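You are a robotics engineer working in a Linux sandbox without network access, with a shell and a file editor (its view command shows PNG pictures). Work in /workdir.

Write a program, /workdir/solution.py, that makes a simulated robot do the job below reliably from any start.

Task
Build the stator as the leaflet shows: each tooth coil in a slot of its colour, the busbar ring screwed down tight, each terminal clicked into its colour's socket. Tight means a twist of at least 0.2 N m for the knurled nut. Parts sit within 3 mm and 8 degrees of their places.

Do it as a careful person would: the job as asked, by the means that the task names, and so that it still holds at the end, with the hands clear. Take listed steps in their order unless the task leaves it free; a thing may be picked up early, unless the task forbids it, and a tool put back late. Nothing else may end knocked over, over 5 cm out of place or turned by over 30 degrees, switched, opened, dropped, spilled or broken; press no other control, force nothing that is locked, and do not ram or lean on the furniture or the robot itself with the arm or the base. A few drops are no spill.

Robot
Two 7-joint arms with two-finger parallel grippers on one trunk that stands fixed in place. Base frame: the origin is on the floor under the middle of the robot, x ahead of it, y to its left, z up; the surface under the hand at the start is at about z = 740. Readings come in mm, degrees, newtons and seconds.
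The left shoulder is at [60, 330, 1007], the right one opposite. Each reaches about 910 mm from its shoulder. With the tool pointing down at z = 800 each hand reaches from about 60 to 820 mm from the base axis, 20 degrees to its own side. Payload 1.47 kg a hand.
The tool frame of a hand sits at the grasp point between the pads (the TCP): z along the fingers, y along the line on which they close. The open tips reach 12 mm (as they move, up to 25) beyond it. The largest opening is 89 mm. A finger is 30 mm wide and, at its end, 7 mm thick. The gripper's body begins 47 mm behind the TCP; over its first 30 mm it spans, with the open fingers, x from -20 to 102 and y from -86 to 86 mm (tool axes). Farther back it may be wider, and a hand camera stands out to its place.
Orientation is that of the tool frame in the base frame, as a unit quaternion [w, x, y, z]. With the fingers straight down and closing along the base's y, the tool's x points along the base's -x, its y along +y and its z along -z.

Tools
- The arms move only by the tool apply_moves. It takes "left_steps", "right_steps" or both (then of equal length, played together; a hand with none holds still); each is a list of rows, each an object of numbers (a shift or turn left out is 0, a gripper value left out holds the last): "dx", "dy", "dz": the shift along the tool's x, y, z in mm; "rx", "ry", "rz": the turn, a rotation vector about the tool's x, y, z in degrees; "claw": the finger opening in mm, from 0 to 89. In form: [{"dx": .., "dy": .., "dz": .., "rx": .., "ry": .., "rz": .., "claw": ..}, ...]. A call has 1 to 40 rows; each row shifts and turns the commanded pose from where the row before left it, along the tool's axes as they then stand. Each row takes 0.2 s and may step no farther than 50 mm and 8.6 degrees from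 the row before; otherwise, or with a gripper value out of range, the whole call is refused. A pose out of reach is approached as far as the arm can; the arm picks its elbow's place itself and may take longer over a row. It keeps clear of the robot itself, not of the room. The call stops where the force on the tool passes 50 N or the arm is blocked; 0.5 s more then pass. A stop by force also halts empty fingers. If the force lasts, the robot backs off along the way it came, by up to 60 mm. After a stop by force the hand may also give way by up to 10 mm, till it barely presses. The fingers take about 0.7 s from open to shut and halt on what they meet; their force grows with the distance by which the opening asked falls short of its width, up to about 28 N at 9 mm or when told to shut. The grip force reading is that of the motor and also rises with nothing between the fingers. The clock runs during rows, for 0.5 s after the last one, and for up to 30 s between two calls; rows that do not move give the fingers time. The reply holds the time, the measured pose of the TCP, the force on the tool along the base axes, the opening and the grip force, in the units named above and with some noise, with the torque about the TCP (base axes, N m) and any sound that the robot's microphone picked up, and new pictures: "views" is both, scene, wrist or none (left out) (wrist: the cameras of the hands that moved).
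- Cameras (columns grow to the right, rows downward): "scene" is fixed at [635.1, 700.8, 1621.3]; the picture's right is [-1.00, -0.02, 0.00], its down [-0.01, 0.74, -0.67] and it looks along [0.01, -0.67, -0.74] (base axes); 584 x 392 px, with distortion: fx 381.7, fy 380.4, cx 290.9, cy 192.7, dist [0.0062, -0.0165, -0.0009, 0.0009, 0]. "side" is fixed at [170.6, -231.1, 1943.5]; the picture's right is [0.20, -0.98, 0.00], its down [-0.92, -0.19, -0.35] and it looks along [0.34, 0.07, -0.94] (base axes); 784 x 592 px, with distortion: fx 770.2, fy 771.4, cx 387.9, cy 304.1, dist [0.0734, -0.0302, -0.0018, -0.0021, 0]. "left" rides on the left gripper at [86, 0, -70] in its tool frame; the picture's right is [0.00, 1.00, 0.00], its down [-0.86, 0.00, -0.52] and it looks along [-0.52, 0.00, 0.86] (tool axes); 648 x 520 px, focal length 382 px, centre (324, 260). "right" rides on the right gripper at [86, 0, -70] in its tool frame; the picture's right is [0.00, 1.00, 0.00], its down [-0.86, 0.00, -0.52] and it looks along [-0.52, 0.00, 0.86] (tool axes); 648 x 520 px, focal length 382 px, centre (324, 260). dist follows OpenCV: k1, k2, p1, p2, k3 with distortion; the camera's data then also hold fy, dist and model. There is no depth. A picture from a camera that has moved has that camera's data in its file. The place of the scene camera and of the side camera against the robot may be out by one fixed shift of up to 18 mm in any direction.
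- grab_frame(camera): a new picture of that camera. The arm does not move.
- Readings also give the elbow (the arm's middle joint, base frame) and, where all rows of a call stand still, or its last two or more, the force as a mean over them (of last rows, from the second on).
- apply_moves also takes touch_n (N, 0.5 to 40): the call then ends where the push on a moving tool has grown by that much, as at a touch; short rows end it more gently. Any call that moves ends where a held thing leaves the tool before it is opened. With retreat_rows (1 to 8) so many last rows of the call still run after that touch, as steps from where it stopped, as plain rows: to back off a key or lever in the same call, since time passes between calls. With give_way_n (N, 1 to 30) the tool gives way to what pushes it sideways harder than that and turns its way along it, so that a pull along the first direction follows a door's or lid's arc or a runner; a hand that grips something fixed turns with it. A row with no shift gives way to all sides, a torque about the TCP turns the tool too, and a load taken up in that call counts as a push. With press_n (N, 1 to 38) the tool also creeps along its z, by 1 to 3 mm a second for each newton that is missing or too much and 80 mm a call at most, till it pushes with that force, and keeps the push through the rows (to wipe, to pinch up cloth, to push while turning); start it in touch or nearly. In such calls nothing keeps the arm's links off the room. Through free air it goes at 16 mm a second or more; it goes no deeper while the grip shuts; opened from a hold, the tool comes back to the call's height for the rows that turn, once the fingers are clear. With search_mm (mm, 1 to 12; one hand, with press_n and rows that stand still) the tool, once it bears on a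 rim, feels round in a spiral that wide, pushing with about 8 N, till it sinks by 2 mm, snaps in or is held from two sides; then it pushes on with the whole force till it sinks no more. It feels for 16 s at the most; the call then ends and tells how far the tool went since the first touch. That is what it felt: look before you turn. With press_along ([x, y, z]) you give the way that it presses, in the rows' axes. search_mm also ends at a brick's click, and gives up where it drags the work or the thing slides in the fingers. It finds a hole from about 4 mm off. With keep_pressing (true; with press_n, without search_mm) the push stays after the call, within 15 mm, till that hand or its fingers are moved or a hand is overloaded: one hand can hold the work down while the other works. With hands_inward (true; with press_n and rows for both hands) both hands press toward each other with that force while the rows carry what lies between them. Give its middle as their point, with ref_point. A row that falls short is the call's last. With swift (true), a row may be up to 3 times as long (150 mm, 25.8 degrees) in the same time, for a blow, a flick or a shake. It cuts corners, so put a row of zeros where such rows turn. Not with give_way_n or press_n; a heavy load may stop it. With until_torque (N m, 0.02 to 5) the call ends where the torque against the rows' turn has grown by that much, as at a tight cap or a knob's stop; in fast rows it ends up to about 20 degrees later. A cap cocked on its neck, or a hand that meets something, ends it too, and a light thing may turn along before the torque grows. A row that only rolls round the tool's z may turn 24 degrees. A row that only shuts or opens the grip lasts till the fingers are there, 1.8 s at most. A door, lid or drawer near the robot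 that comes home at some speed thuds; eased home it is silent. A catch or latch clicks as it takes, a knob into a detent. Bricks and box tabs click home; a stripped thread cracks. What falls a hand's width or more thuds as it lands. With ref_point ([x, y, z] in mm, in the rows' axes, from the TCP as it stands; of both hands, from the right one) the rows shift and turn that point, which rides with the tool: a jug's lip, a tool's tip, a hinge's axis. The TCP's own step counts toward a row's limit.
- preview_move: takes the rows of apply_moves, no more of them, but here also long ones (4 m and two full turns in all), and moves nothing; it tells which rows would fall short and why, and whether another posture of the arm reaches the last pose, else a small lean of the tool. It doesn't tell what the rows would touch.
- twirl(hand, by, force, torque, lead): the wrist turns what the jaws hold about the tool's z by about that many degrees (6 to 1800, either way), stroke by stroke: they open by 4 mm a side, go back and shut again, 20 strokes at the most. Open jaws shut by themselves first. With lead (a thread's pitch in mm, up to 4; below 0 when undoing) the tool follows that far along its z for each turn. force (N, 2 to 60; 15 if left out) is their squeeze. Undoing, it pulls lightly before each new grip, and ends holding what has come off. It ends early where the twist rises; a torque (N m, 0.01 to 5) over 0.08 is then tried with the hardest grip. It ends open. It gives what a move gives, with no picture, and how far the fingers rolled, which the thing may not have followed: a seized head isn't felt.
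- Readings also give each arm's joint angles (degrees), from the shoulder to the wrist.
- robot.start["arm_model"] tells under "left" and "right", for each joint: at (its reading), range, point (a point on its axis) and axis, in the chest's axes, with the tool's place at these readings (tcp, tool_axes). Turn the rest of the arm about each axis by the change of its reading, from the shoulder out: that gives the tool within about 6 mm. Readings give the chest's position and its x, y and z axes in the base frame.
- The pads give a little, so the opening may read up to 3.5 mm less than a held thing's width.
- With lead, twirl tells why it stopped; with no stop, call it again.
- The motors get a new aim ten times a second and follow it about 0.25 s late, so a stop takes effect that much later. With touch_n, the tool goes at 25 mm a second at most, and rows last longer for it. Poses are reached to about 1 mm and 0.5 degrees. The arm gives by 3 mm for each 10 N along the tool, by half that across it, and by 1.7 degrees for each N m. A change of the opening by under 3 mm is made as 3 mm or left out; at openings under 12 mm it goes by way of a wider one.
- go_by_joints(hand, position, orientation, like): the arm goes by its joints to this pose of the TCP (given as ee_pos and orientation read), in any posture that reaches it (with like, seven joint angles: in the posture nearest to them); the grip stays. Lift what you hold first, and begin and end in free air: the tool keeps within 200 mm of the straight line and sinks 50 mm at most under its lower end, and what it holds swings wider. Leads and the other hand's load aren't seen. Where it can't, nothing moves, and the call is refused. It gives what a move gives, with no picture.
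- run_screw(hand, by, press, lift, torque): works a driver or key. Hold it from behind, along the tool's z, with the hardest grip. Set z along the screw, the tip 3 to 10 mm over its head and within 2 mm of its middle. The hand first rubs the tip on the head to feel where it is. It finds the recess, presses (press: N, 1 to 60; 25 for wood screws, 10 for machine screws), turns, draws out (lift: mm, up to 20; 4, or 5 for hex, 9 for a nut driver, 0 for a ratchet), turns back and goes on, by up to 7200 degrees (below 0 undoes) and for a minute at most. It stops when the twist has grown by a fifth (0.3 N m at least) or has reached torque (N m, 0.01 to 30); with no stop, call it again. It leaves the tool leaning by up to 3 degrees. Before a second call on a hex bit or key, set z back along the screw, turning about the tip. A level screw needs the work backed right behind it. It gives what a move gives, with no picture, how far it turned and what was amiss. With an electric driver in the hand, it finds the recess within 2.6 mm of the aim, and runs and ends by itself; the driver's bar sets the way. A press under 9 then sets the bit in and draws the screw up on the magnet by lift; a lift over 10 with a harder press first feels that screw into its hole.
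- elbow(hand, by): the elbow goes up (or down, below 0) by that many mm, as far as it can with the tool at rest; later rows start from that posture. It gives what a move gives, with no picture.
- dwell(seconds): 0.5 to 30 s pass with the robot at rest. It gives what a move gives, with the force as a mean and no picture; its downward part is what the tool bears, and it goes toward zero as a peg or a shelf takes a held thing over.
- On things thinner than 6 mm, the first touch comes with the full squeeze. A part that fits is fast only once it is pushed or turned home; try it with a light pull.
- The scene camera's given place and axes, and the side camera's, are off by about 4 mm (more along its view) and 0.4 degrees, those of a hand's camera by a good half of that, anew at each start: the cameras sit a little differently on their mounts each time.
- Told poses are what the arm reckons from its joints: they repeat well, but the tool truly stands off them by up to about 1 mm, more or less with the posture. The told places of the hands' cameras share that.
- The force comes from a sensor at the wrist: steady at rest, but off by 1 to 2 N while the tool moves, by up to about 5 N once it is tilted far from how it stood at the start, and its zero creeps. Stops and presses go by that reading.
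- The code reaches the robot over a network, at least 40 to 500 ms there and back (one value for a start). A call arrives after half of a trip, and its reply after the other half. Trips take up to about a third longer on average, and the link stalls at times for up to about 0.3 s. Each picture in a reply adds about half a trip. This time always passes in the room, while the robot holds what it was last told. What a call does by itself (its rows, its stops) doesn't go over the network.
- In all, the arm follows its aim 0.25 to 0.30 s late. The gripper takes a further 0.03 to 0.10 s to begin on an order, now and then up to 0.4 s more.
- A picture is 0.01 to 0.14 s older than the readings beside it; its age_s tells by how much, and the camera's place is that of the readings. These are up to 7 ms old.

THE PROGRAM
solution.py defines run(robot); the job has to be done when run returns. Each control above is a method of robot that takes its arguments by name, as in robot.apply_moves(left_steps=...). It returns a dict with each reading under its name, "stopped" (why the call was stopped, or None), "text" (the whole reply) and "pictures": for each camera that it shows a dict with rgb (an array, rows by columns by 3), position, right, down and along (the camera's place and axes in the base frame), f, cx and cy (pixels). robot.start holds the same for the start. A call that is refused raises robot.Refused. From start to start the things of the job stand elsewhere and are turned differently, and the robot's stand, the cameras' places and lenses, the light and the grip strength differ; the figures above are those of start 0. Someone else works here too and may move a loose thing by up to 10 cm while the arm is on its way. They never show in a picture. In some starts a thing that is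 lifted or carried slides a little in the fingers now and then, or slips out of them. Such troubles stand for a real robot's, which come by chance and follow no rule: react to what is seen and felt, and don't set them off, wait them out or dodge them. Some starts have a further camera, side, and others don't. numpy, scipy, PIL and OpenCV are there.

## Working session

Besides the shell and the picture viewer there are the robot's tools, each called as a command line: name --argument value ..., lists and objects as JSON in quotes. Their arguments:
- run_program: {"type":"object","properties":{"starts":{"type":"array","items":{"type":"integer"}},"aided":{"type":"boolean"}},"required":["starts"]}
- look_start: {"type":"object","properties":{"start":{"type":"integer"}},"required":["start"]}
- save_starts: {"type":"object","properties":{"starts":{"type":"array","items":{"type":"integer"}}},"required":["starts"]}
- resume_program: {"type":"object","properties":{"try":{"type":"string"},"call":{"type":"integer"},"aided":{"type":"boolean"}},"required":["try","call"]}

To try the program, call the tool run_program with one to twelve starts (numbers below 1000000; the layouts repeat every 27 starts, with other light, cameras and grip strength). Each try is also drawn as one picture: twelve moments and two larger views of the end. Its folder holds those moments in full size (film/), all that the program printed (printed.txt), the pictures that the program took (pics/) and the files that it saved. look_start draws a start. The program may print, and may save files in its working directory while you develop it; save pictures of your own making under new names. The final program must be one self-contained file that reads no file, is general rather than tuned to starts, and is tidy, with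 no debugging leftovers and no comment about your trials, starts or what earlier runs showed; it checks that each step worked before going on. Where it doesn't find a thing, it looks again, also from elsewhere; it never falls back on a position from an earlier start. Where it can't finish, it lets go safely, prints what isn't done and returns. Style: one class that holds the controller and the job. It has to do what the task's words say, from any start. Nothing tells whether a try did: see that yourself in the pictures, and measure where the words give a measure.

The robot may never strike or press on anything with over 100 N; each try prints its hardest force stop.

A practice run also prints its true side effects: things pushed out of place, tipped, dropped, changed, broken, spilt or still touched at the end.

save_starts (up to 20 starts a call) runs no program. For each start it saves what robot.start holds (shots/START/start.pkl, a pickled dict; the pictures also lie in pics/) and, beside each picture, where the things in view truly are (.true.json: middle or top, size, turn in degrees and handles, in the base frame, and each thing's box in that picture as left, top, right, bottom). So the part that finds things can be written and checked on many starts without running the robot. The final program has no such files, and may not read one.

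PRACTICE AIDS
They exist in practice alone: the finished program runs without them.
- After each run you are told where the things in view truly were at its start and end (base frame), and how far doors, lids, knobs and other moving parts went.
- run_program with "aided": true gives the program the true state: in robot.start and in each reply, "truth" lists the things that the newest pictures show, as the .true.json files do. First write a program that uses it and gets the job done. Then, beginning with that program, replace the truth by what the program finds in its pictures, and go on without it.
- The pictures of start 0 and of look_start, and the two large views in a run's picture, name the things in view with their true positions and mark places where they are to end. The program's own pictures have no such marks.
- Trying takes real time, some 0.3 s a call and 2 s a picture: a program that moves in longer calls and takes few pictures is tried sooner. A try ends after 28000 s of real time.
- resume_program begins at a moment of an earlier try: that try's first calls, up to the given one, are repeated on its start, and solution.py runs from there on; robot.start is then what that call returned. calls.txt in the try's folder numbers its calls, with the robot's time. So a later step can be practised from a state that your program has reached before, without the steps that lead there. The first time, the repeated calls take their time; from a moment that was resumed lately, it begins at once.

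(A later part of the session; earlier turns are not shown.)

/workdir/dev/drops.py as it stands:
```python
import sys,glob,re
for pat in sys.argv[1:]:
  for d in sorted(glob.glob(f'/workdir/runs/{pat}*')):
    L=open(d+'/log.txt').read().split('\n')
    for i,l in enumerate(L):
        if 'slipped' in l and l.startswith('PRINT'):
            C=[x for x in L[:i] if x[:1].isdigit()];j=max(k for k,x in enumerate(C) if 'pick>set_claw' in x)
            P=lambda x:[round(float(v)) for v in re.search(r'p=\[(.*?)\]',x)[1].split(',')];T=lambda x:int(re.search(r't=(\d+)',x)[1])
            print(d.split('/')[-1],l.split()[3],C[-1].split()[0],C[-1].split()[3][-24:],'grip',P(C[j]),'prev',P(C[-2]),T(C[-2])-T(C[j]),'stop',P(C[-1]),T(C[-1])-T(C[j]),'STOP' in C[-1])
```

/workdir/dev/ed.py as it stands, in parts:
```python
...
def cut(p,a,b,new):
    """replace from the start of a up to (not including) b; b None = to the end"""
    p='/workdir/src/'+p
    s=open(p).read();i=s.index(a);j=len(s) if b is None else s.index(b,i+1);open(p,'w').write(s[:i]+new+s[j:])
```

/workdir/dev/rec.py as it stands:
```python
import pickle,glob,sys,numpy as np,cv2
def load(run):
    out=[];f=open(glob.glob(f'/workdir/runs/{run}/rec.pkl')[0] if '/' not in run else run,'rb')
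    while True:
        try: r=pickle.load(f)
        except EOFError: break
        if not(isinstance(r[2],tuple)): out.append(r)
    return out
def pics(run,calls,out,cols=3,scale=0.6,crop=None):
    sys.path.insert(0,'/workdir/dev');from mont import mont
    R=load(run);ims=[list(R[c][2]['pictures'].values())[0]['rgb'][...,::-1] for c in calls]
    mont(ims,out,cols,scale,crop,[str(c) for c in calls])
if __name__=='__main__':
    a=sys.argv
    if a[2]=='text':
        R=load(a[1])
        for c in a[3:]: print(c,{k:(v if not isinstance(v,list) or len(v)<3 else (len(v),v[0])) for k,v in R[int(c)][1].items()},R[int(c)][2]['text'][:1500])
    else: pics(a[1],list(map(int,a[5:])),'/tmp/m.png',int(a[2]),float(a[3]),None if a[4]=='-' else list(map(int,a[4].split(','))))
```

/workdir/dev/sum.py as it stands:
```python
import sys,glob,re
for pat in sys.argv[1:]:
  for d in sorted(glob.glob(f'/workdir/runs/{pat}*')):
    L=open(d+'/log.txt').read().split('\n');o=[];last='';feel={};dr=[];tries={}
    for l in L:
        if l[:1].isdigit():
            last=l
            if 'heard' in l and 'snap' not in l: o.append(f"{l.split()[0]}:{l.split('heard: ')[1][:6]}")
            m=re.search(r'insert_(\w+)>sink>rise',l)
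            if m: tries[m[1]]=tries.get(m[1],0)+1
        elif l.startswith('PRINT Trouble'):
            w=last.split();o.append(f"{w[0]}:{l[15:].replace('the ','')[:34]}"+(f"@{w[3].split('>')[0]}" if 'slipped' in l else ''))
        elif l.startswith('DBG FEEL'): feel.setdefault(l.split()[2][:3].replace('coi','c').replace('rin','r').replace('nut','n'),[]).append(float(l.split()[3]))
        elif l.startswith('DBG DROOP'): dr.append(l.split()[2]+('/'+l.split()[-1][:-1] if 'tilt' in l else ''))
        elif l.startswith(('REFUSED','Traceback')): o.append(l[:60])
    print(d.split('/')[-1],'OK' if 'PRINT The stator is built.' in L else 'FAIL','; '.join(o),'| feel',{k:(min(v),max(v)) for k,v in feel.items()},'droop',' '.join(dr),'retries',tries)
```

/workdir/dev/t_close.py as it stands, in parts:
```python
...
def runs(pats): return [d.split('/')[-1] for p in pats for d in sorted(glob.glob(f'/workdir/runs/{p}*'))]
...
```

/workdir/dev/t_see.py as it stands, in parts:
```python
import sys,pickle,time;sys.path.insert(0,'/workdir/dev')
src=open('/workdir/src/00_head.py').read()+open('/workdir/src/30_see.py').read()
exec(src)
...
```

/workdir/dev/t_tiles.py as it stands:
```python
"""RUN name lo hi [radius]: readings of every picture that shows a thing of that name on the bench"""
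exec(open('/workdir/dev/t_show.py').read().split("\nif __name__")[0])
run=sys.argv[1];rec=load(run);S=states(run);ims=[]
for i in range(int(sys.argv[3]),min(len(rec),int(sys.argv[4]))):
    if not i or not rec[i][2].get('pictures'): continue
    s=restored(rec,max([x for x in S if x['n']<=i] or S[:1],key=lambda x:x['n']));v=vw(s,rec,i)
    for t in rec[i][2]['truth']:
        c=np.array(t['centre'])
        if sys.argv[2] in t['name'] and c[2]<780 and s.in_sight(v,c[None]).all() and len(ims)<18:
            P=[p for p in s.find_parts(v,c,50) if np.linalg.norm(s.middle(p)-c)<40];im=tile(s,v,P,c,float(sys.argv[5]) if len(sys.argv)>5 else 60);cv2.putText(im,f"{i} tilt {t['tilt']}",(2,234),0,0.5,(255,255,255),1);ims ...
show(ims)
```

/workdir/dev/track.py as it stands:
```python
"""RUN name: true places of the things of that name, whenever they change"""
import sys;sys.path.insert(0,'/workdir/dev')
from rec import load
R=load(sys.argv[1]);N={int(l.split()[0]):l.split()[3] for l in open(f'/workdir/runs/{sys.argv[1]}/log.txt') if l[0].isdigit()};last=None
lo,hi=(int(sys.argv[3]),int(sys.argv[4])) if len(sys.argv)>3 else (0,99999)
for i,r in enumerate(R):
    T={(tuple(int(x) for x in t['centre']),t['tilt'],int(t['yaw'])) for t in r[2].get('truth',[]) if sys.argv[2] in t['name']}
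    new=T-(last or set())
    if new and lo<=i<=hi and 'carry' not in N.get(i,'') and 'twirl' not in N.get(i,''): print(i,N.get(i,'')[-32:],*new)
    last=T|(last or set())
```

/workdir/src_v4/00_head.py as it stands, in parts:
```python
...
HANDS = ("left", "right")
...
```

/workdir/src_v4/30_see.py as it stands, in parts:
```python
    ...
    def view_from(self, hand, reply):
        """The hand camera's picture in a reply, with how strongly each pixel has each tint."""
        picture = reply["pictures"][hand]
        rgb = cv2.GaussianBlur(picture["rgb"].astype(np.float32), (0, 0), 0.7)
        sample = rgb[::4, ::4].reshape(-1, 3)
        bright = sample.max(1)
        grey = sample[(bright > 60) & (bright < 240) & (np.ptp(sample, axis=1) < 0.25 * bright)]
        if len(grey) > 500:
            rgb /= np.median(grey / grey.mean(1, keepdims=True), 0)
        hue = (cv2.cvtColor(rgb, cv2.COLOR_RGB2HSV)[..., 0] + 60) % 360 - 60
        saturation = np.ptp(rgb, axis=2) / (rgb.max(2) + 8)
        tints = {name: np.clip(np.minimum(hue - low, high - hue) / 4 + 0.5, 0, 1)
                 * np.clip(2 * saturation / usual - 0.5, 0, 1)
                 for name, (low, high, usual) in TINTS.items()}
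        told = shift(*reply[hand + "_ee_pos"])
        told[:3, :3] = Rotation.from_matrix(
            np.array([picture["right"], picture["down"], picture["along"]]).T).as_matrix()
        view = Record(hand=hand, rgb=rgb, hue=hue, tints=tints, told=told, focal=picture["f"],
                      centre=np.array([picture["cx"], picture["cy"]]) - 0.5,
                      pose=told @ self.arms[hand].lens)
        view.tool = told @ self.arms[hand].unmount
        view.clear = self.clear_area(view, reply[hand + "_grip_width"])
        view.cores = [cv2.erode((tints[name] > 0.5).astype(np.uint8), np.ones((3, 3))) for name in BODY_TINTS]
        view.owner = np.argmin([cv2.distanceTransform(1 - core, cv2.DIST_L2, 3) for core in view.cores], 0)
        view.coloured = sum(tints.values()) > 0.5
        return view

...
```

```bash
cd /workdir; python3 dev/sum.py 026 | cut -c1-700; python3 dev/drops.py 026 | cut -c1-170
```

```text
026_start100 OK  | feel {'rim': (0.1, 0.2), 'c': (-0.2, 0.1), 'r': (0.1, 0.1), 'n': (0.1, 0.2)} droop 0/0 5/0 -5/1 retries {'coil': 4, 'nut': 2, 'terminal': 2}
026_start101 FAIL 421:terminal slipped out of fingers@carry_over | feel {'rim': (0.6, 1.2), 'c': (-0.4, 0.2), 'r': (-0.1, -0.1), 'n': (-0.4, -0.2)} droop 0/3 5/1 retries {'coil': 3, 'ring': 1, 'terminal': 3}
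026_start102 FAIL 133:coil does not lie as it was last s; 182:coil does not lie as it was last s; 189:coil does not lie as it was last s; 204:coil slipped out of fingers@carry_over; 213:coil does not lie as it was last s; 234:coil does not lie as it was last s; 280:coil does not lie as it was last s; 310:coil does not lie as it was last s; 330:coil does not lie as it was last s; 359:coil does not lie as it was last s; 367:coil does not lie as it was last s; 396:coil does not lie as it was last s; 411:coil does not lie as it was last s; 419:coil does not lie as it was last s; 448:coil does not lie as it was last s; 454:coil does not lie as it was last s; 482:coil does not lie as it was last s
026_start103 OK  | feel {'rim': (0.0, 0.1), 'c': (-0.1, 0.2), 'r': (-0.2, -0.2), 'n': (-0.0, 0.1)} droop -5/1 -5/0 -10/1 retries {'nut': 2}
026_start104 OK 179:coil slipped out of fingers@carry_over | feel {'rim': (0.4, 0.5), 'c': (-0.6, -0.1), 'r': (-0.1, -0.1), 'n': (-0.4, -0.2)} droop 10/4 -5/0 -5/0 retries {}
026_start105 OK 127:coil does not lie as it was last s; 368:terminal slipped out of fingers@carry_over | feel {'rim': (-0.1, 0.6), 'c': (-0.2, 0.1), 'r': (0.1, 0.1), 'n': (-0.2, 0.1)} droop 5/0 0/3 -10/1 retries {'coil': 4, 'terminal': 8}
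026_start106 OK  | feel {'rim': (0.2, 0.5), 'c': (-0.4, 0.2), 'r': (-0.1, -0.1), 'n': (-0.1, 0.1)} droop -5/0 0/0 -10/0 retries {'coil': 4}
026_start107 OK 83:coil slipped out of fingers@carry_over; 144:thud; 144:coil slipped out of fingers@carry_over; 192:coil slipped out of fingers@carry_over; 263:coil slipped out of fingers@pick; 276:coil slipped out of fingers@carry_over; 291:coil slipped out of fingers@carry_over; 550:terminal does not go into its plac; 567:terminal does not lie as it was la; 580:terminal slipped out of fingers@carry_over | feel {'rim': (-0.7, 0.6), 'c': (-0.1, 0.6), 'r': (0.5, 0.5), 'n': (-0.0, 0.1)} droop -5/1 -5/0 5/0 -10/1 retries {'coil': 3, 'terminal': 19}
026_start108 OK  | feel {'rim': (0.5, 1.0), 'c': (-0.3, 0.1), 'r': (-0.1, -0.1), 'n': (-0.4, -0.0)} droop -5/1 -5/1 -10/1 retries {'coil': 2, 'terminal': 2}
026_start109 OK  | feel {'rim': (0.0, 0.4), 'c': (-0.2, 0.1), 'r': (-0.1, -0.1), 'n': (-0.0, -0.0)} droop 5/0 0/1 -5/0 retries {'coil': 3, 'terminal': 2}
026_start101 terminal 421 carry_over>carry grip [624, 271, 767] prev [624, 271, 779] 1 stop [687, 93, 866] 9 True
026_start102 coil 204 carry_over>carry grip [496, 392, 817] prev [496, 391, 830] 1 stop [543, 340, 837] 2 True
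026_start104 coil 179 carry_over>carry grip [628, 380, 815] prev [628, 380, 827] 1 stop [638, 295, 851] 3 True
026_start105 terminal 368 carry_over>carry grip [598, 113, 768] prev [597, 113, 779] 2 stop [639, 27, 799] 5 True
026_start107 coil 83 carry_over>carry grip [475, 24, 815] prev [475, 25, 827] 1 stop [509, 83, 845] 3 True
026_start107 coil 144 carry_over>carry grip [571, 2, 816] prev [571, 2, 828] 2 stop [512, 90, 910] 6 True
026_start107 coil 192 carry_over>carry grip [538, 631, 816] prev [538, 632, 828] 1 stop [538, 632, 830] 2 True
026_start107 coil 263 pick>rise>line grip [447, 439, 816] prev [447, 439, 816] 0 stop [447, 439, 828] 2 True
026_start107 coil 276 carry_over>carry grip [579, 487, 816] prev [579, 488, 828] 1 stop [597, 376, 846] 4 True
026_start107 coil 291 carry_over>carry grip [592, 430, 816] prev [591, 430, 827] 2 stop [598, 362, 863] 4 True
026_start107 terminal 580 carry_over>carry grip [578, 477, 768] prev [578, 477, 780] 2 stop [579, 436, 794] 3 True
```

```bash
cd /workdir && grep -n -E "^(DBG PLAN|PRINT)" runs/026_start101/log.txt | tail -32 | cut -c1-200 | head -14; echo; grep -E "^(DBG PLAN|PRINT)" runs/026_start102/log.txt | cut -c1-200 | sed -n '5,40p' | grep -v "does not lie"; python3 dev/track.py 026_start102 "blue tooth" 190 300 | cut -c1-200 | head -20
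```

```text
290:DBG PLAN ('ring', None) (('ring', None), [705.0, -300.0, 745.0], 'right', 0, 1.4, 's', 1.0, 'fit') missing {} n 6 cpu 0.4
310:DBG PLAN ('nut', None) (('nut', None), [573.0, 497.0, 746.0], 'left', 0, 0.3, 's', np.float64(0.95), 'fit') missing {} n 5 cpu 0.2
338:DBG PLAN ('nut', None) (('nut', None), [735.0, 419.0, 746.0], 'left', 0, 0.4, 's', np.float64(0.96), 'fit') missing {} n 4 cpu 0.1
365:DBG PLAN ('terminal', 'blue') (('terminal', 'blue'), [671.0, 165.0, 746.0], 'left', 0, 2.3, 's', np.float64(0.91), ('to', [599.0, 250.0])) missing {} n 3 cpu 0.4
381:DBG PLAN ('terminal', 'blue') (('terminal', 'blue'), [615.0, 250.0, 746.0], 'right', 55, 1.5, 's', 1.0, 'fit') missing {} n 3 cpu 0.0
399:DBG PLAN ('terminal', 'yellow') (('terminal', 'yellow'), [767.0, 135.0, 746.0], 'left', 55, 1.9, 's', np.float64(0.94), 'fit') missing {} n 2 cpu 0.0
427:DBG PLAN ('terminal', 'red') (('terminal', 'red'), [791.0, 338.0, 746.0], 'left', 12, 3.7, 's', np.float64(0.94), ('to', [623.0, 264.0])) missing {} n 1 cpu 0.4
444:DBG PLAN ('terminal', 'red') (('terminal', 'red'), [615.0, 250.0, 746.0], 'left', 55, 1.7, 's', 1.0, 'fit') missing {} n 1 cpu 0.0
458:PRINT Trouble: the terminal slipped out of the fingers
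463:DBG PLAN ('terminal', 'red') None missing {} n 1 cpu 0.5
483:DBG PLAN ('terminal', 'red') None missing {} n 1 cpu 0.5
502:DBG PLAN ('terminal', 'red') None missing {} n 1 cpu 0.5
521:DBG PLAN ('terminal', 'red') None missing {} n 1 cpu 0.5
540:DBG PLAN ('terminal', 'red') None missing {} n 1 cpu 0.5

DBG PLAN ('coil', 'yellow') (('coil', 'yellow'), [543.0, 538.0, 771.0], 'left', 0, 1.2, 's', np.float64(0.79), 'fit') missing {('coil', 'blue'): 2} n 9 cpu 0.1
DBG PLAN ('coil', 'yellow') (('coil', 'yellow'), [542.0, 538.0, 771.0], 'left', 0, 1.9, 's', np.float64(0.94), 'fit') missing {('coil', 'blue'): 1} n 10 cpu 0.1
DBG PLAN ('coil', 'yellow') (('coil', 'yellow'), [782.0, 130.0, 771.0], 'left', 24, 3.0, 's', np.float64(0.89), 'fit') missing {('coil', 'blue'): 2} n 8 cpu 0.0
DBG PLAN ('coil', 'blue') (('coil', 'blue'), [497.0, 395.0, 771.0], 'left', 0, 1.4, 's', np.float64(0.83), 'fit') missing {('coil', 'blue'): 2} n 7 cpu 0.0
DBG PLAN ('coil', 'blue') (('coil', 'blue'), [497.0, 395.0, 771.0], 'left', 0, 1.4, 's', np.float64(0.82), 'fit') missing {('coil', 'blue'): 2} n 7 cpu 0.0
DBG PLAN ('coil', 'blue') (('coil', 'blue'), [496.0, 395.0, 771.0], 'left', -12, 2.0, 's', np.float64(0.72), 'fit') missing {('coil', 'blue'): 2} n 7 cpu 0.1
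PRINT Trouble: the coil slipped out of the fingers
DBG PLAN ('coil', 'blue') (('coil', 'blue'), [528.0, 332.0, 753.0], 'left', 0, 1.1, 's', np.float64(0.59), ('to', [494.0, 305.0])) missing {('coil', 'blue'): 2} n 7 cpu 4.4
DBG PLAN ('coil', 'blue') (('coil', 'blue'), [528.0, 332.0, 753.0], 'left', -12, 1.6, 's', np.float64(0.6), ('to', [404.0, 305.0])) missing {('coil', 'blue'): 2} n 7 cpu 4.8
DBG PLAN ('coil', 'blue') (('coil', 'blue'), [435.0, 300.0, 753.0], 'left', -36, 4.6, 's', 1.0, ('to', [570.0, 300.0])) missing {('coil', 'blue'): 2} n 7 cpu 0.6
DBG PLAN ('coil', 'blue') (('coil', 'blue'), [629.0, -76.0, 771.0], 'right', 0, 1.2, 's', np.float64(0.91), 'fit') missing {('coil', 'blue'): 1} n 9 cpu 0.0
DBG PLAN ('coil', 'blue') (('coil', 'blue'), [435.0, 301.0, 753.0], 'left', -36, 5.5, 's', np.float64(0.65), ('to', [615.0, 300.0])) missing {('coil', 'blue'): 1} n 8 cpu 0.6
DBG PLAN ('coil', 'blue') (('coil', 'blue'), [597.0, 632.0, 771.0], 'left', 0, 1.4, 's', np.float64(0.75), 'fit') missing {} n 8 cpu 0.0
DBG PLAN ('coil', 'blue') (('coil', 'blue'), [596.0, 630.0, 771.0], 'left', -12, 1.8, 's', np.float64(0.77), 'fit') missing {} n 8 cpu 0.1
DBG PLAN ('coil', 'blue') (('coil', 'blue'), [434.0, 301.0, 753.0], 'left', -36, 5.0, 's', np.float64(0.64), ('to', [570.0, 300.0])) missing {} n 7 cpu 0.6
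DBG PLAN ('coil', 'blue') (('coil', 'blue'), [434.0, 301.0, 753.0], 'left', -36, 6.0, 's', np.float64(0.63), ('to', [570.0, 300.0])) missing {} n 7 cpu 0.6
DBG PLAN ('coil', 'blue') (('coil', 'blue'), [435.0, 300.0, 753.0], 'left', 0, 1.0, 's', np.float64(0.58), ('to', [494.0, 305.0])) missing {} n 7 cpu 2.4
DBG PLAN ('coil', 'blue') (('coil', 'blue'), [434.0, 300.0, 753.0], 'left', -12, 1.3, 's', np.float64(0.68), ('to', [360.0, 306.0])) missing {} n 7 cpu 2.5
DBG PLAN ('coil', 'blue') (('coil', 'blue'), [435.0, 300.0, 753.0], 'left', 0, 2.0, 's', np.float64(0.58), ('to', [494.0, 305.0])) missing {} n 7 cpu 2.5
DBG PLAN ('coil', 'blue') (('coil', 'blue'), [435.0, 301.0, 753.0], 'left', -24, 2.0, 's', np.float64(0.58), ('to', [359.0, 305.0])) missing {} n 7 cpu 2.6
DBG PLAN ('coil', 'blue') (('coil', 'blue'), [435.0, 300.0, 753.0], 'left', -12, 2.3, 's', np.float64(0.68), ('to', [360.0, 306.0])) missing {} n 7 cpu 2.6
DBG PLAN ('coil', 'blue') (('coil', 'blue'), [435.0, 300.0, 753.0], 'left', -24, 3.0, 's', np.float64(0.57), ('to', [359.0, 305.0])) missing {} n 7 cpu 2.6
202 pick>set_claw ((500, 395, 771), 0, -4)
203 pick>rise>line ((499, 394, 783), 0, -4)
226 move_part>pick>rise>line ((530, 333, 766), 90, 21)
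228 move_part>set_down>lower>line ((436, 303, 768), 90, 81)
229 move_part>set_down>lower>line ((435, 303, 753), 90, 81)
267 pick>set_claw ((624, -75, 771), 0, 129)
268 pick>rise>line ((624, -75, 783), 0, 129)
270 insert_coil>sink>line ((537, 84, 861), 0, -160)
271 insert_coil>sink>lower>line ((537, 84, 798), 0, -160)
272 insert_coil>let_go>set_claw ((537, 85, 785), 0, -159)
```

```bash
cd /workdir && python3 dev/t_tiles.py 026_start102 "blue tooth" 204 420 60 2>&1 | tail -3
```

```text
(no output)
```

View /tmp/m.png

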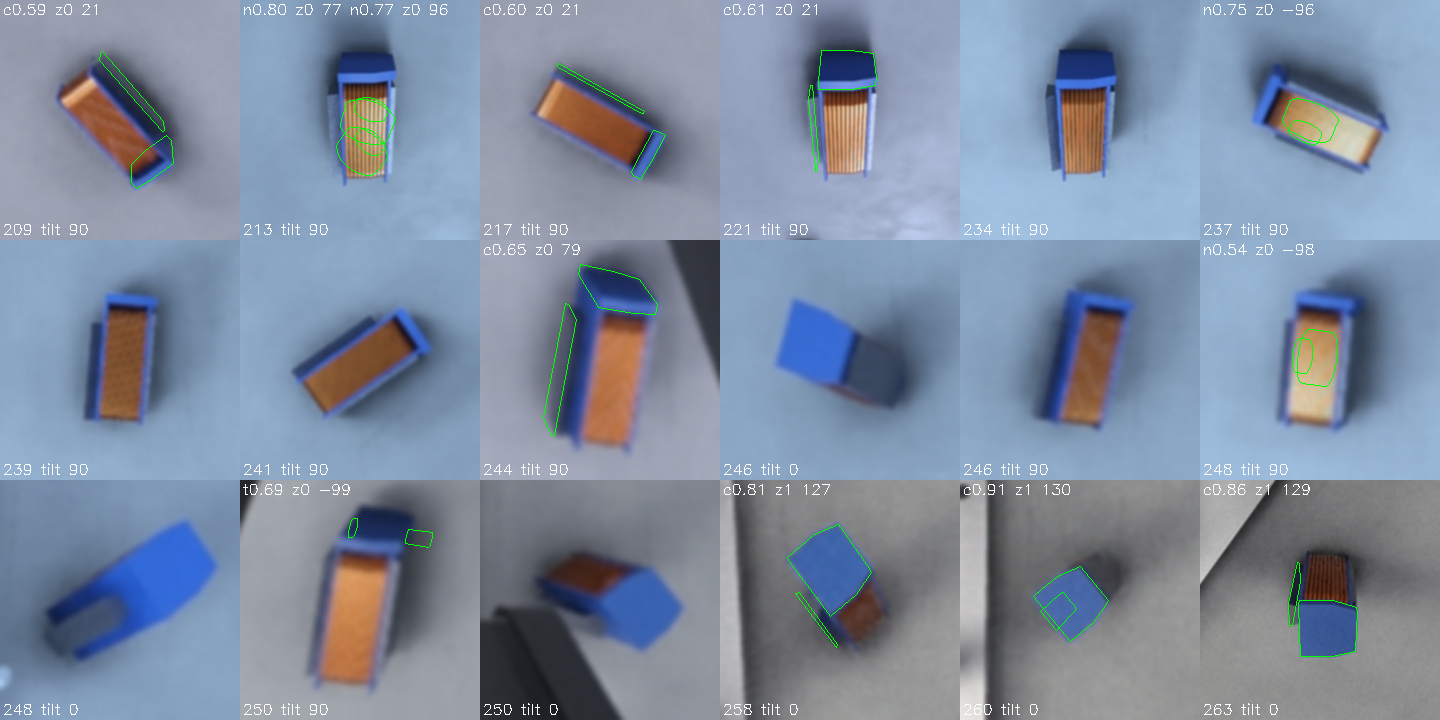

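```bash
cd /workdir && cat > dev/t_cast.py <<'EOF'
exec(open('/workdir/dev/t_close.py').read().split("\nif __name__")[0])
for run in runs(sys.argv[1:]):
    rec=load(run);o=''
    for h in HANDS:
        M=np.array([np.median((lambda a:np.c_[a/(a.mean(1,keepdims=True)+1),a.mean(1)])(r[2]['pictures'][h]['rgb'][::6,::6].reshape(-1,3).astype(float)),0) for r in rec[1:] if h in (r[2].get('pictures') or {})])
        o+=f" {h[0]} {np.median(M[:,:3],0).round(2)} sd {M[:,[0,2]].std(0).round(3)} lv {np.percentile(M[:,3],[0,50,100]).round()}"
    print(run[1:],o)
EOF
python3 dev/t_cast.py 020 024 025 026 | cut -c1-170
```

```text
20_start58  l [0.91 0.98 1.09] sd [0.004 0.005] lv [138. 158. 192.] r [0.92 0.97 1.08] sd [0.004 0.004] lv [120. 144. 153.]
20_start61  l [0.95 0.98 1.05] sd [0.003 0.004] lv [136. 150. 176.] r [0.98 0.97 1.03] sd [0.002 0.002] lv [145. 159. 178.]
20_start62  l [0.96 0.96 1.05] sd [0.002 0.003] lv [109. 134. 153.] r [0.94 0.97 1.06] sd [0.001 0.002] lv [124. 145. 168.]
20_start71  l [0.96 0.97 1.04] sd [0.003 0.004] lv [119. 136. 160.] r [0.94 0.98 1.06] sd [0.003 0.003] lv [121. 143. 168.]
20_start72  l [0.96 0.96 1.06] sd [0.002 0.002] lv [116. 144. 161.] r [0.96 0.97 1.05] sd [0.002 0.002] lv [131. 156. 176.]
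20_start73  l [0.95 0.96 1.07] sd [0.004 0.006] lv [128. 146. 169.] r [0.92 0.97 1.09] sd [0.003 0.004] lv [137. 146. 177.]
20_start74  l [0.93 0.97 1.07] sd [0.004 0.005] lv [102. 113. 133.] r [0.88 0.98 1.12] sd [0.004 0.004] lv [104. 134. 152.]
20_start75  l [0.93 0.98 1.08] sd [0.003 0.004] lv [130. 151. 176.] r [0.9  0.97 1.11] sd [0.003 0.003] lv [136. 158. 181.]
20_start77  l [0.92 0.97 1.08] sd [0.004 0.004] lv [129. 143. 173.] r [0.95 0.97 1.06] sd [0.004 0.004] lv [105. 127. 142.]
20_start78  l [0.97 0.96 1.05] sd [0.003 0.004] lv [121. 145. 172.] r [0.94 0.97 1.07] sd [0.002 0.002] lv [131. 151. 174.]
20_start79  l [1.05 0.94 0.98] sd [0.002 0.002] lv [102. 112. 130.] r [0.97 0.95 1.05] sd [0.003 0.003] lv [107. 118. 134.]
20_start80  l [0.95 0.96 1.06] sd [0.003 0.003] lv [106. 132. 153.] r [0.96 0.96 1.05] sd [0.002 0.003] lv [103. 118. 138.]
24_start15  l [1.   0.97 1.01] sd [0.002 0.002] lv [127. 144. 161.] r [1.   0.99 0.99] sd [0.001 0.002] lv [132. 148. 163.]
24_start16  l [0.94 0.98 1.06] sd [0.004 0.004] lv [120. 141. 167.] r [0.95 0.98 1.05] sd [0.003 0.003] lv [118. 130. 168.]
24_start17  l [0.9  0.97 1.11] sd [0.005 0.006] lv [123. 140. 174.] r [0.93 0.96 1.08] sd [0.004 0.004] lv [120. 136. 163.]
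24_start18  l [0.96 0.97 1.05] sd [0.003 0.003] lv [110. 142. 170.] r [0.94 0.97 1.06] sd [0.003 0.003] lv [121. 136. 152.]
24_start20  l [1.01 0.98 0.99] sd [0.002 0.003] lv [131. 147. 173.] r [0.93 1.   1.05] sd [0.002 0.002] lv [136. 162. 183.]
24_start23  l [0.96 0.97 1.05] sd [0.003 0.004] lv [142. 161. 176.] r [1.   0.97 1.01] sd [0.002 0.002] lv [134. 159. 181.]
24_start24  l [0.99 0.96 1.02] sd [0.002 0.003] lv [ 90. 111. 118.] r [0.95 0.98 1.05] sd [0.002 0.003] lv [130. 148. 167.]
24_start26  l [0.99 0.98 1.  ] sd [0.002 0.002] lv [125. 150. 162.] r [0.97 0.98 1.03] sd [0.001 0.002] lv [143. 154. 175.]
25_start81  l [1.01 0.98 0.99] sd [0.003 0.004] lv [125. 145. 162.] r [0.92 0.99 1.07] sd [0.002 0.002] lv [127. 147. 169.]
25_start82  l [0.97 0.98 1.02] sd [0.002 0.003] lv [129. 156. 178.] r [0.97 0.97 1.04] sd [0.002 0.002] lv [119. 143. 174.]
25_start83  l [0.94 0.96 1.07] sd [0.003 0.004] lv [110. 133. 156.] r [0.94 0.96 1.07] sd [0.006 0.008] lv [112. 132. 150.]
25_start84  l [0.96 0.96 1.05] sd [0.005 0.008] lv [ 94. 116. 131.] r [1.   0.96 1.01] sd [0.003 0.003] lv [104. 120. 139.]
25_start85  l [1.   0.97 1.02] sd [0.002 0.002] lv [142. 152. 167.] r [0.95 0.98 1.05] sd [0.002 0.003] lv [116. 130. 150.]
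25_start86  l [0.95 0.98 1.06] sd [0.004 0.004] lv [138. 160. 182.] r [0.94 0.98 1.05] sd [0.002 0.002] lv [130. 149. 174.]
26_start100  l [0.94 0.96 1.08] sd [0.004 0.006] lv [138. 156. 173.] r [0.93 0.97 1.09] sd [0.003 0.004] lv [130. 152. 164.]
26_start101  l [0.95 0.97 1.06] sd [0.005 0.005] lv [ 99. 139. 167.] r [0.95 0.98 1.05] sd [0.004 0.004] lv [113. 142. 171.]
26_start102  l [0.83 0.99 1.17] sd [0.002 0.002] lv [133. 164. 186.] r [0.99 0.98 1.01] sd [0.001 0.001] lv [127. 151. 168.]
26_start103  l [0.99 0.95 1.03] sd [0.002 0.003] lv [106. 123. 143.] r [0.95 0.96 1.07] sd [0.003 0.004] lv [127. 142. 173.]
26_start104  l [0.98 0.95 1.05] sd [0.003 0.005] lv [124. 142. 160.] r [0.95 0.97 1.06] sd [0.002 0.003] lv [141. 150. 163.]
26_start105  l [0.98 0.97 1.03] sd [0.003 0.003] lv [103. 118. 137.] r [1.01 0.98 0.99] sd [0.002 0.003] lv [131. 143. 165.]
26_start106  l [0.98 0.96 1.03] sd [0.005 0.005] lv [ 94. 116. 151.] r [0.93 0.99 1.07] sd [0.002 0.003] lv [149. 178. 208.]
26_start107  l [0.92 0.97 1.09] sd [0.004 0.005] lv [117. 144. 167.] r [0.93 0.96 1.08] sd [0.003 0.003] lv [113. 124. 144.]
26_start108  l [0.96 0.98 1.04] sd [0.002 0.003] lv [118. 144. 165.] r [1.02 0.96 0.99] sd [0.002 0.002] lv [140. 153. 166.]
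26_start109  l [0.95 0.96 1.06] sd [0.004 0.004] lv [123. 144. 167.] r [0.94 0.97 1.07] sd [0.002 0.002] lv [127. 147. 161.]
```

```bash
cd /workdir && cat > /tmp/e.py <<'EOF'
import sys;sys.path.insert(0,'/workdir/dev')
from ed import *
cut('30_see.py','        sample = rgb[::4, ::4].reshape(-1, 3)','        hue = (cv2','''        sample = rgb[::4, ::4].reshape(-1, 3) + 0.1
        rgb /= np.median(sample / sample.mean(1, keepdims=True), 0)     # most of what shows is grey
''')
EOF
python3 /tmp/e.py && python3 dev/t_tiles.py 026_start102 "blue tooth" 204 420 60 2>&1 | tail -3
```

```text
(no output)
```

View /tmp/m.png

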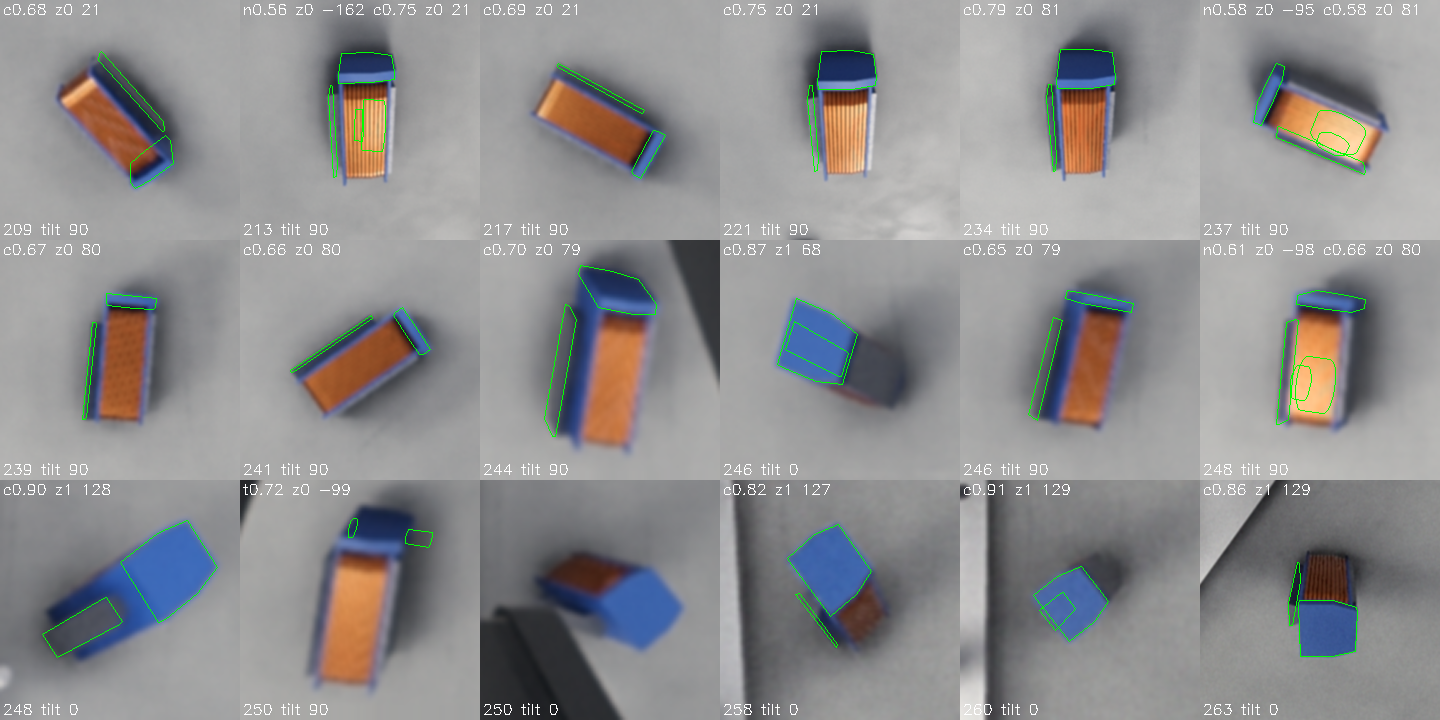

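save_starts --starts '[200,201,202,203,204,205,206,207,208,209,210,211,212,213,214,215,216,217,218,219]'

```text
shots/200: start.pkl, pics/000_scene.true.json, pics/000_right.true.json, pics/000_left.true.json, pics/000_side.true.json
shots/201: start.pkl, pics/000_scene.true.json, pics/000_right.true.json, pics/000_left.true.json, pics/000_side.true.json
shots/202: start.pkl, pics/000_scene.true.json, pics/000_right.true.json, pics/000_left.true.json, pics/000_side.true.json
shots/203: start.pkl, pics/000_scene.true.json, pics/000_right.true.json, pics/000_left.true.json, pics/000_side.true.json
shots/204: start.pkl, pics/000_scene.true.json, pics/000_right.true.json, pics/000_left.true.json, pics/000_side.true.json
shots/205: start.pkl, pics/000_scene.true.json, pics/000_right.true.json, pics/000_left.true.json, pics/000_side.true.json
shots/206: start.pkl, pics/000_scene.true.json, pics/000_right.true.json, pics/000_left.true.json, pics/000_side.true.json
shots/207: start.pkl, pics/000_scene.true.json, pics/000_right.true.json, pics/000_left.true.json, pics/000_side.true.json
shots/208: start.pkl, pics/000_scene.true.json, pics/000_right.true.json, pics/000_left.true.json, pics/000_side.true.json
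shots/209: start.pkl, pics/000_scene.true.json, pics/000_right.true.json, pics/000_left.true.json, pics/000_side.true.json
shots/210: start.pkl, pics/000_scene.true.json, pics/000_right.true.json, pics/000_left.true.json, pics/000_side.true.json
shots/211: start.pkl, pics/000_scene.true.json, pics/000_right.true.json, pics/000_left.true.json, pics/000_side.true.json
shots/212: start.pkl, pics/000_scene.true.json, pics/000_right.true.json, pics/000_left.true.json, pics/000_side.true.json
shots/213: start.pkl, pics/000_scene.true.json, pics/000_right.true.json, pics/000_left.true.json, pics/000_side.true.json
shots/214: start.pkl, pics/000_scene.true.json, pics/000_right.true.json, pics/000_left.true.json, pics/000_side.true.json
shots/215: start.pkl, pics/000_scene.true.json, pics/000_right.true.json, pics/000_left.true.json, pics/000_side.true.json
shots/216: start.pkl, pics/000_scene.true.json, pics/000_right.true.json, pics/000_left.true.json, pics/000_side.true.json
shots/217: start.pkl, pics/000_scene.true.json, pics/000_right.true.json, pics/000_left.true.json, pics/000_side.true.json
shots/218: start.pkl, pics/000_scene.true.json, pics/000_right.true.json, pics/000_left.true.json, pics/000_side.true.json
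shots/219: start.pkl, pics/000_scene.true.json, pics/000_right.true.json, pics/000_left.true.json, pics/000_side.true.json
```

save_starts --starts '[220,221,222,223,224,225,226,227,228,229,230,231,232,233,234,235,236,237,238,239]'

```text
shots/220: start.pkl, pics/000_scene.true.json, pics/000_right.true.json, pics/000_left.true.json, pics/000_side.true.json
shots/221: start.pkl, pics/000_scene.true.json, pics/000_right.true.json, pics/000_left.true.json, pics/000_side.true.json
shots/222: start.pkl, pics/000_scene.true.json, pics/000_right.true.json, pics/000_left.true.json, pics/000_side.true.json
shots/223: start.pkl, pics/000_scene.true.json, pics/000_right.true.json, pics/000_left.true.json, pics/000_side.true.json
shots/224: start.pkl, pics/000_scene.true.json, pics/000_right.true.json, pics/000_left.true.json, pics/000_side.true.json
shots/225: start.pkl, pics/000_scene.true.json, pics/000_right.true.json, pics/000_left.true.json, pics/000_side.true.json
shots/226: start.pkl, pics/000_scene.true.json, pics/000_right.true.json, pics/000_left.true.json, pics/000_side.true.json
shots/227: start.pkl, pics/000_scene.true.json, pics/000_right.true.json, pics/000_left.true.json, pics/000_side.true.json
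shots/228: start.pkl, pics/000_scene.true.json, pics/000_right.true.json, pics/000_left.true.json, pics/000_side.true.json
shots/229: start.pkl, pics/000_scene.true.json, pics/000_right.true.json, pics/000_left.true.json, pics/000_side.true.json
shots/230: start.pkl, pics/000_scene.true.json, pics/000_right.true.json, pics/000_left.true.json, pics/000_side.true.json
shots/231: start.pkl, pics/000_scene.true.json, pics/000_right.true.json, pics/000_left.true.json, pics/000_side.true.json
shots/232: start.pkl, pics/000_scene.true.json, pics/000_right.true.json, pics/000_left.true.json, pics/000_side.true.json
shots/233: start.pkl, pics/000_scene.true.json, pics/000_right.true.json, pics/000_left.true.json, pics/000_side.true.json
shots/234: start.pkl, pics/000_scene.true.json, pics/000_right.true.json, pics/000_left.true.json, pics/000_side.true.json
shots/235: start.pkl, pics/000_scene.true.json, pics/000_right.true.json, pics/000_left.true.json, pics/000_side.true.json
shots/236: start.pkl, pics/000_scene.true.json, pics/000_right.true.json, pics/000_left.true.json, pics/000_side.true.json
shots/237: start.pkl, pics/000_scene.true.json, pics/000_right.true.json, pics/000_left.true.json, pics/000_side.true.json
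shots/238: start.pkl, pics/000_scene.true.json, pics/000_right.true.json, pics/000_left.true.json, pics/000_side.true.json
shots/239: start.pkl, pics/000_scene.true.json, pics/000_right.true.json, pics/000_left.true.json, pics/000_side.true.json
```

save_starts --starts '[240,241,242,243,244,245,246,247,248,249,250,251,252,253,254,255,256,257,258,259]'

```text
shots/240: start.pkl, pics/000_scene.true.json, pics/000_right.true.json, pics/000_left.true.json, pics/000_side.true.json
shots/241: start.pkl, pics/000_scene.true.json, pics/000_right.true.json, pics/000_left.true.json, pics/000_side.true.json
shots/242: start.pkl, pics/000_scene.true.json, pics/000_right.true.json, pics/000_left.true.json, pics/000_side.true.json
shots/243: start.pkl, pics/000_scene.true.json, pics/000_right.true.json, pics/000_left.true.json, pics/000_side.true.json
shots/244: start.pkl, pics/000_scene.true.json, pics/000_right.true.json, pics/000_left.true.json, pics/000_side.true.json
shots/245: start.pkl, pics/000_scene.true.json, pics/000_right.true.json, pics/000_left.true.json, pics/000_side.true.json
shots/246: start.pkl, pics/000_scene.true.json, pics/000_right.true.json, pics/000_left.true.json, pics/000_side.true.json
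shots/247: start.pkl, pics/000_scene.true.json, pics/000_right.true.json, pics/000_left.true.json, pics/000_side.true.json
shots/248: start.pkl, pics/000_scene.true.json, pics/000_right.true.json, pics/000_left.true.json, pics/000_side.true.json
shots/249: start.pkl, pics/000_scene.true.json, pics/000_right.true.json, pics/000_left.true.json, pics/000_side.true.json
shots/250: start.pkl, pics/000_scene.true.json, pics/000_right.true.json, pics/000_left.true.json, pics/000_side.true.json
shots/251: start.pkl, pics/000_scene.true.json, pics/000_right.true.json, pics/000_left.true.json, pics/000_side.true.json
shots/252: start.pkl, pics/000_scene.true.json, pics/000_right.true.json, pics/000_left.true.json, pics/000_side.true.json
shots/253: start.pkl, pics/000_scene.true.json, pics/000_right.true.json, pics/000_left.true.json, pics/000_side.true.json
shots/254: start.pkl, pics/000_scene.true.json, pics/000_right.true.json, pics/000_left.true.json, pics/000_side.true.json
shots/255: start.pkl, pics/000_scene.true.json, pics/000_right.true.json, pics/000_left.true.json, pics/000_side.true.json
shots/256: start.pkl, pics/000_scene.true.json, pics/000_right.true.json, pics/000_left.true.json, pics/000_side.true.json
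shots/257: start.pkl, pics/000_scene.true.json, pics/000_right.true.json, pics/000_left.true.json, pics/000_side.true.json
shots/258: start.pkl, pics/000_scene.true.json, pics/000_right.true.json, pics/000_left.true.json, pics/000_side.true.json
shots/259: start.pkl, pics/000_scene.true.json, pics/000_right.true.json, pics/000_left.true.json, pics/000_side.true.json
```

save_starts --starts '[260,261,262,263,264,265,266,267,268,269,270,271,272,273,274,275,276,277,278,279]'

```text
shots/260: start.pkl, pics/000_scene.true.json, pics/000_right.true.json, pics/000_left.true.json, pics/000_side.true.json
shots/261: start.pkl, pics/000_scene.true.json, pics/000_right.true.json, pics/000_left.true.json, pics/000_side.true.json
shots/262: start.pkl, pics/000_scene.true.json, pics/000_right.true.json, pics/000_left.true.json, pics/000_side.true.json
shots/263: start.pkl, pics/000_scene.true.json, pics/000_right.true.json, pics/000_left.true.json, pics/000_side.true.json
shots/264: start.pkl, pics/000_scene.true.json, pics/000_right.true.json, pics/000_left.true.json, pics/000_side.true.json
shots/265: start.pkl, pics/000_scene.true.json, pics/000_right.true.json, pics/000_left.true.json, pics/000_side.true.json
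shots/266: start.pkl, pics/000_scene.true.json, pics/000_right.true.json, pics/000_left.true.json, pics/000_side.true.json
shots/267: start.pkl, pics/000_scene.true.json, pics/000_right.true.json, pics/000_left.true.json, pics/000_side.true.json
shots/268: start.pkl, pics/000_scene.true.json, pics/000_right.true.json, pics/000_left.true.json, pics/000_side.true.json
shots/269: start.pkl, pics/000_scene.true.json, pics/000_right.true.json, pics/000_left.true.json, pics/000_side.true.json
shots/270: start.pkl, pics/000_scene.true.json, pics/000_right.true.json, pics/000_left.true.json, pics/000_side.true.json
shots/271: start.pkl, pics/000_scene.true.json, pics/000_right.true.json, pics/000_left.true.json, pics/000_side.true.json
shots/272: start.pkl, pics/000_scene.true.json, pics/000_right.true.json, pics/000_left.true.json, pics/000_side.true.json
shots/273: start.pkl, pics/000_scene.true.json, pics/000_right.true.json, pics/000_left.true.json, pics/000_side.true.json
shots/274: start.pkl, pics/000_scene.true.json, pics/000_right.true.json, pics/000_left.true.json, pics/000_side.true.json
shots/275: start.pkl, pics/000_scene.true.json, pics/000_right.true.json, pics/000_left.true.json, pics/000_side.true.json
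shots/276: start.pkl, pics/000_scene.true.json, pics/000_right.true.json, pics/000_left.true.json, pics/000_side.true.json
shots/277: start.pkl, pics/000_scene.true.json, pics/000_right.true.json, pics/000_left.true.json, pics/000_side.true.json
shots/278: start.pkl, pics/000_scene.true.json, pics/000_right.true.json, pics/000_left.true.json, pics/000_side.true.json
shots/279: start.pkl, pics/000_scene.true.json, pics/000_right.true.json, pics/000_left.true.json, pics/000_side.true.json
```

```bash
cd /workdir && cat > dev/t_cams.py <<'EOF'
import pickle,glob,numpy as np,cv2
R=[]
for d in sorted(glob.glob('/workdir/shots/*')):
    st=pickle.load(open(d+'/start.pkl','rb'));n=int(d.split('/')[-1])
    for h in('left','right'):
        im=st['pictures'][h]['rgb'].astype(np.float32);a=im[::4,::4].reshape(-1,3)+.1;c=np.median(a/a.mean(1,keepdims=True),0);g=im.mean(2)
        noise=np.median(np.abs(g-cv2.GaussianBlur(g,(0,0),1.5)))
        g1=cv2.GaussianBlur(g,(0,0),0.6);g2=cv2.GaussianBlur(g,(0,0),2.5);G=lambda x:np.hypot(*np.gradient(x))
        m=G(g2)>np.percentile(G(g2),99);sharp=np.percentile(G(g1)[m],80)/np.percentile(G(g2)[m],80)
        R.append((n,h[0],c[0]-c[2],c[1]-(c[0]+c[2])/2,np.median(g),noise,sharp,(im.max(2)>253).mean(),st['pictures'][h]['f']))
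for i,name in enumerate(['r-b','green','level','noise','sharp','clip','f'],2):
    S=sorted(R,key=lambda r:r[i]);f=lambda L:' '.join(f'{r[0]}{r[1]}:{r[i]:.3g}' for r in L)
    print(name,f(S[:5]),'| med %.3g |'%S[len(S)//2][i],f(S[-5:]))
print(len(R))
EOF
python3 dev/t_cams.py
```

```text
r-b 201l:-0.256 233r:-0.255 240l:-0.236 216l:-0.216 231l:-0.212 | med -0.0923 | 220l:0.024 220r:0.034 235l:0.0409 228l:0.0778 218l:0.141
green 247r:-0.119 218l:-0.0748 13l:-0.064 253r:-0.0576 228l:-0.0565 | med -0.0285 | 278l:-0.00228 8l:2.72e-05 264r:0.00677 20r:0.0142 268l:0.068
level 203l:104 269l:118 205l:121 256r:122 273r:124 | med 149 | 8l:184 247r:186 258r:188 257r:211 225l:236
noise 246l:0.429 250l:0.463 13l:0.482 21r:0.485 18r:0.486 | med 0.834 | 259l:1.69 14r:1.7 1l:1.7 265l:1.71 232l:1.73
sharp 5l:1.82 223l:1.95 15l:1.97 18r:1.97 263l:1.97 | med 2.52 | 204l:3.19 203l:3.2 258r:3.21 14r:3.26 254r:3.35
clip 0l:0 0r:0 1l:0 11l:0 11r:0 | med 0 | 247r:0.0401 258r:0.0417 211r:0.0585 257r:0.103 225l:0.463
f 0l:382 0r:382 1l:382 1r:382 10l:382 | med 382 | 7r:382 8l:382 8r:382 9l:382 9r:382
218
```

```bash
cd /workdir && python3 - <<'EOF'
import pickle,cv2,numpy as np
ims=[]
for n,h in((225,'left'),(257,'right'),(258,'right'),(247,'right'),(218,'left'),(268,'left'),(203,'left'),(232,'left'),(211,'right')):
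    im=pickle.load(open(f'shots/{n}/start.pkl','rb'))['pictures'][h]['rgb'][...,::-1].copy();cv2.putText(im,f'{n}{h[0]}',(5,30),0,1,(0,0,255),2);ims.append(cv2.resize(im,None,fx=.75,fy=.75,interpolation=cv2.INTER_AREA))
cv2.imwrite('/tmp/m.png',np.vstack([np.hstack(ims[i:i+3]) for i in(0,3,6)]))
EOF
```

```text
(no output)
```

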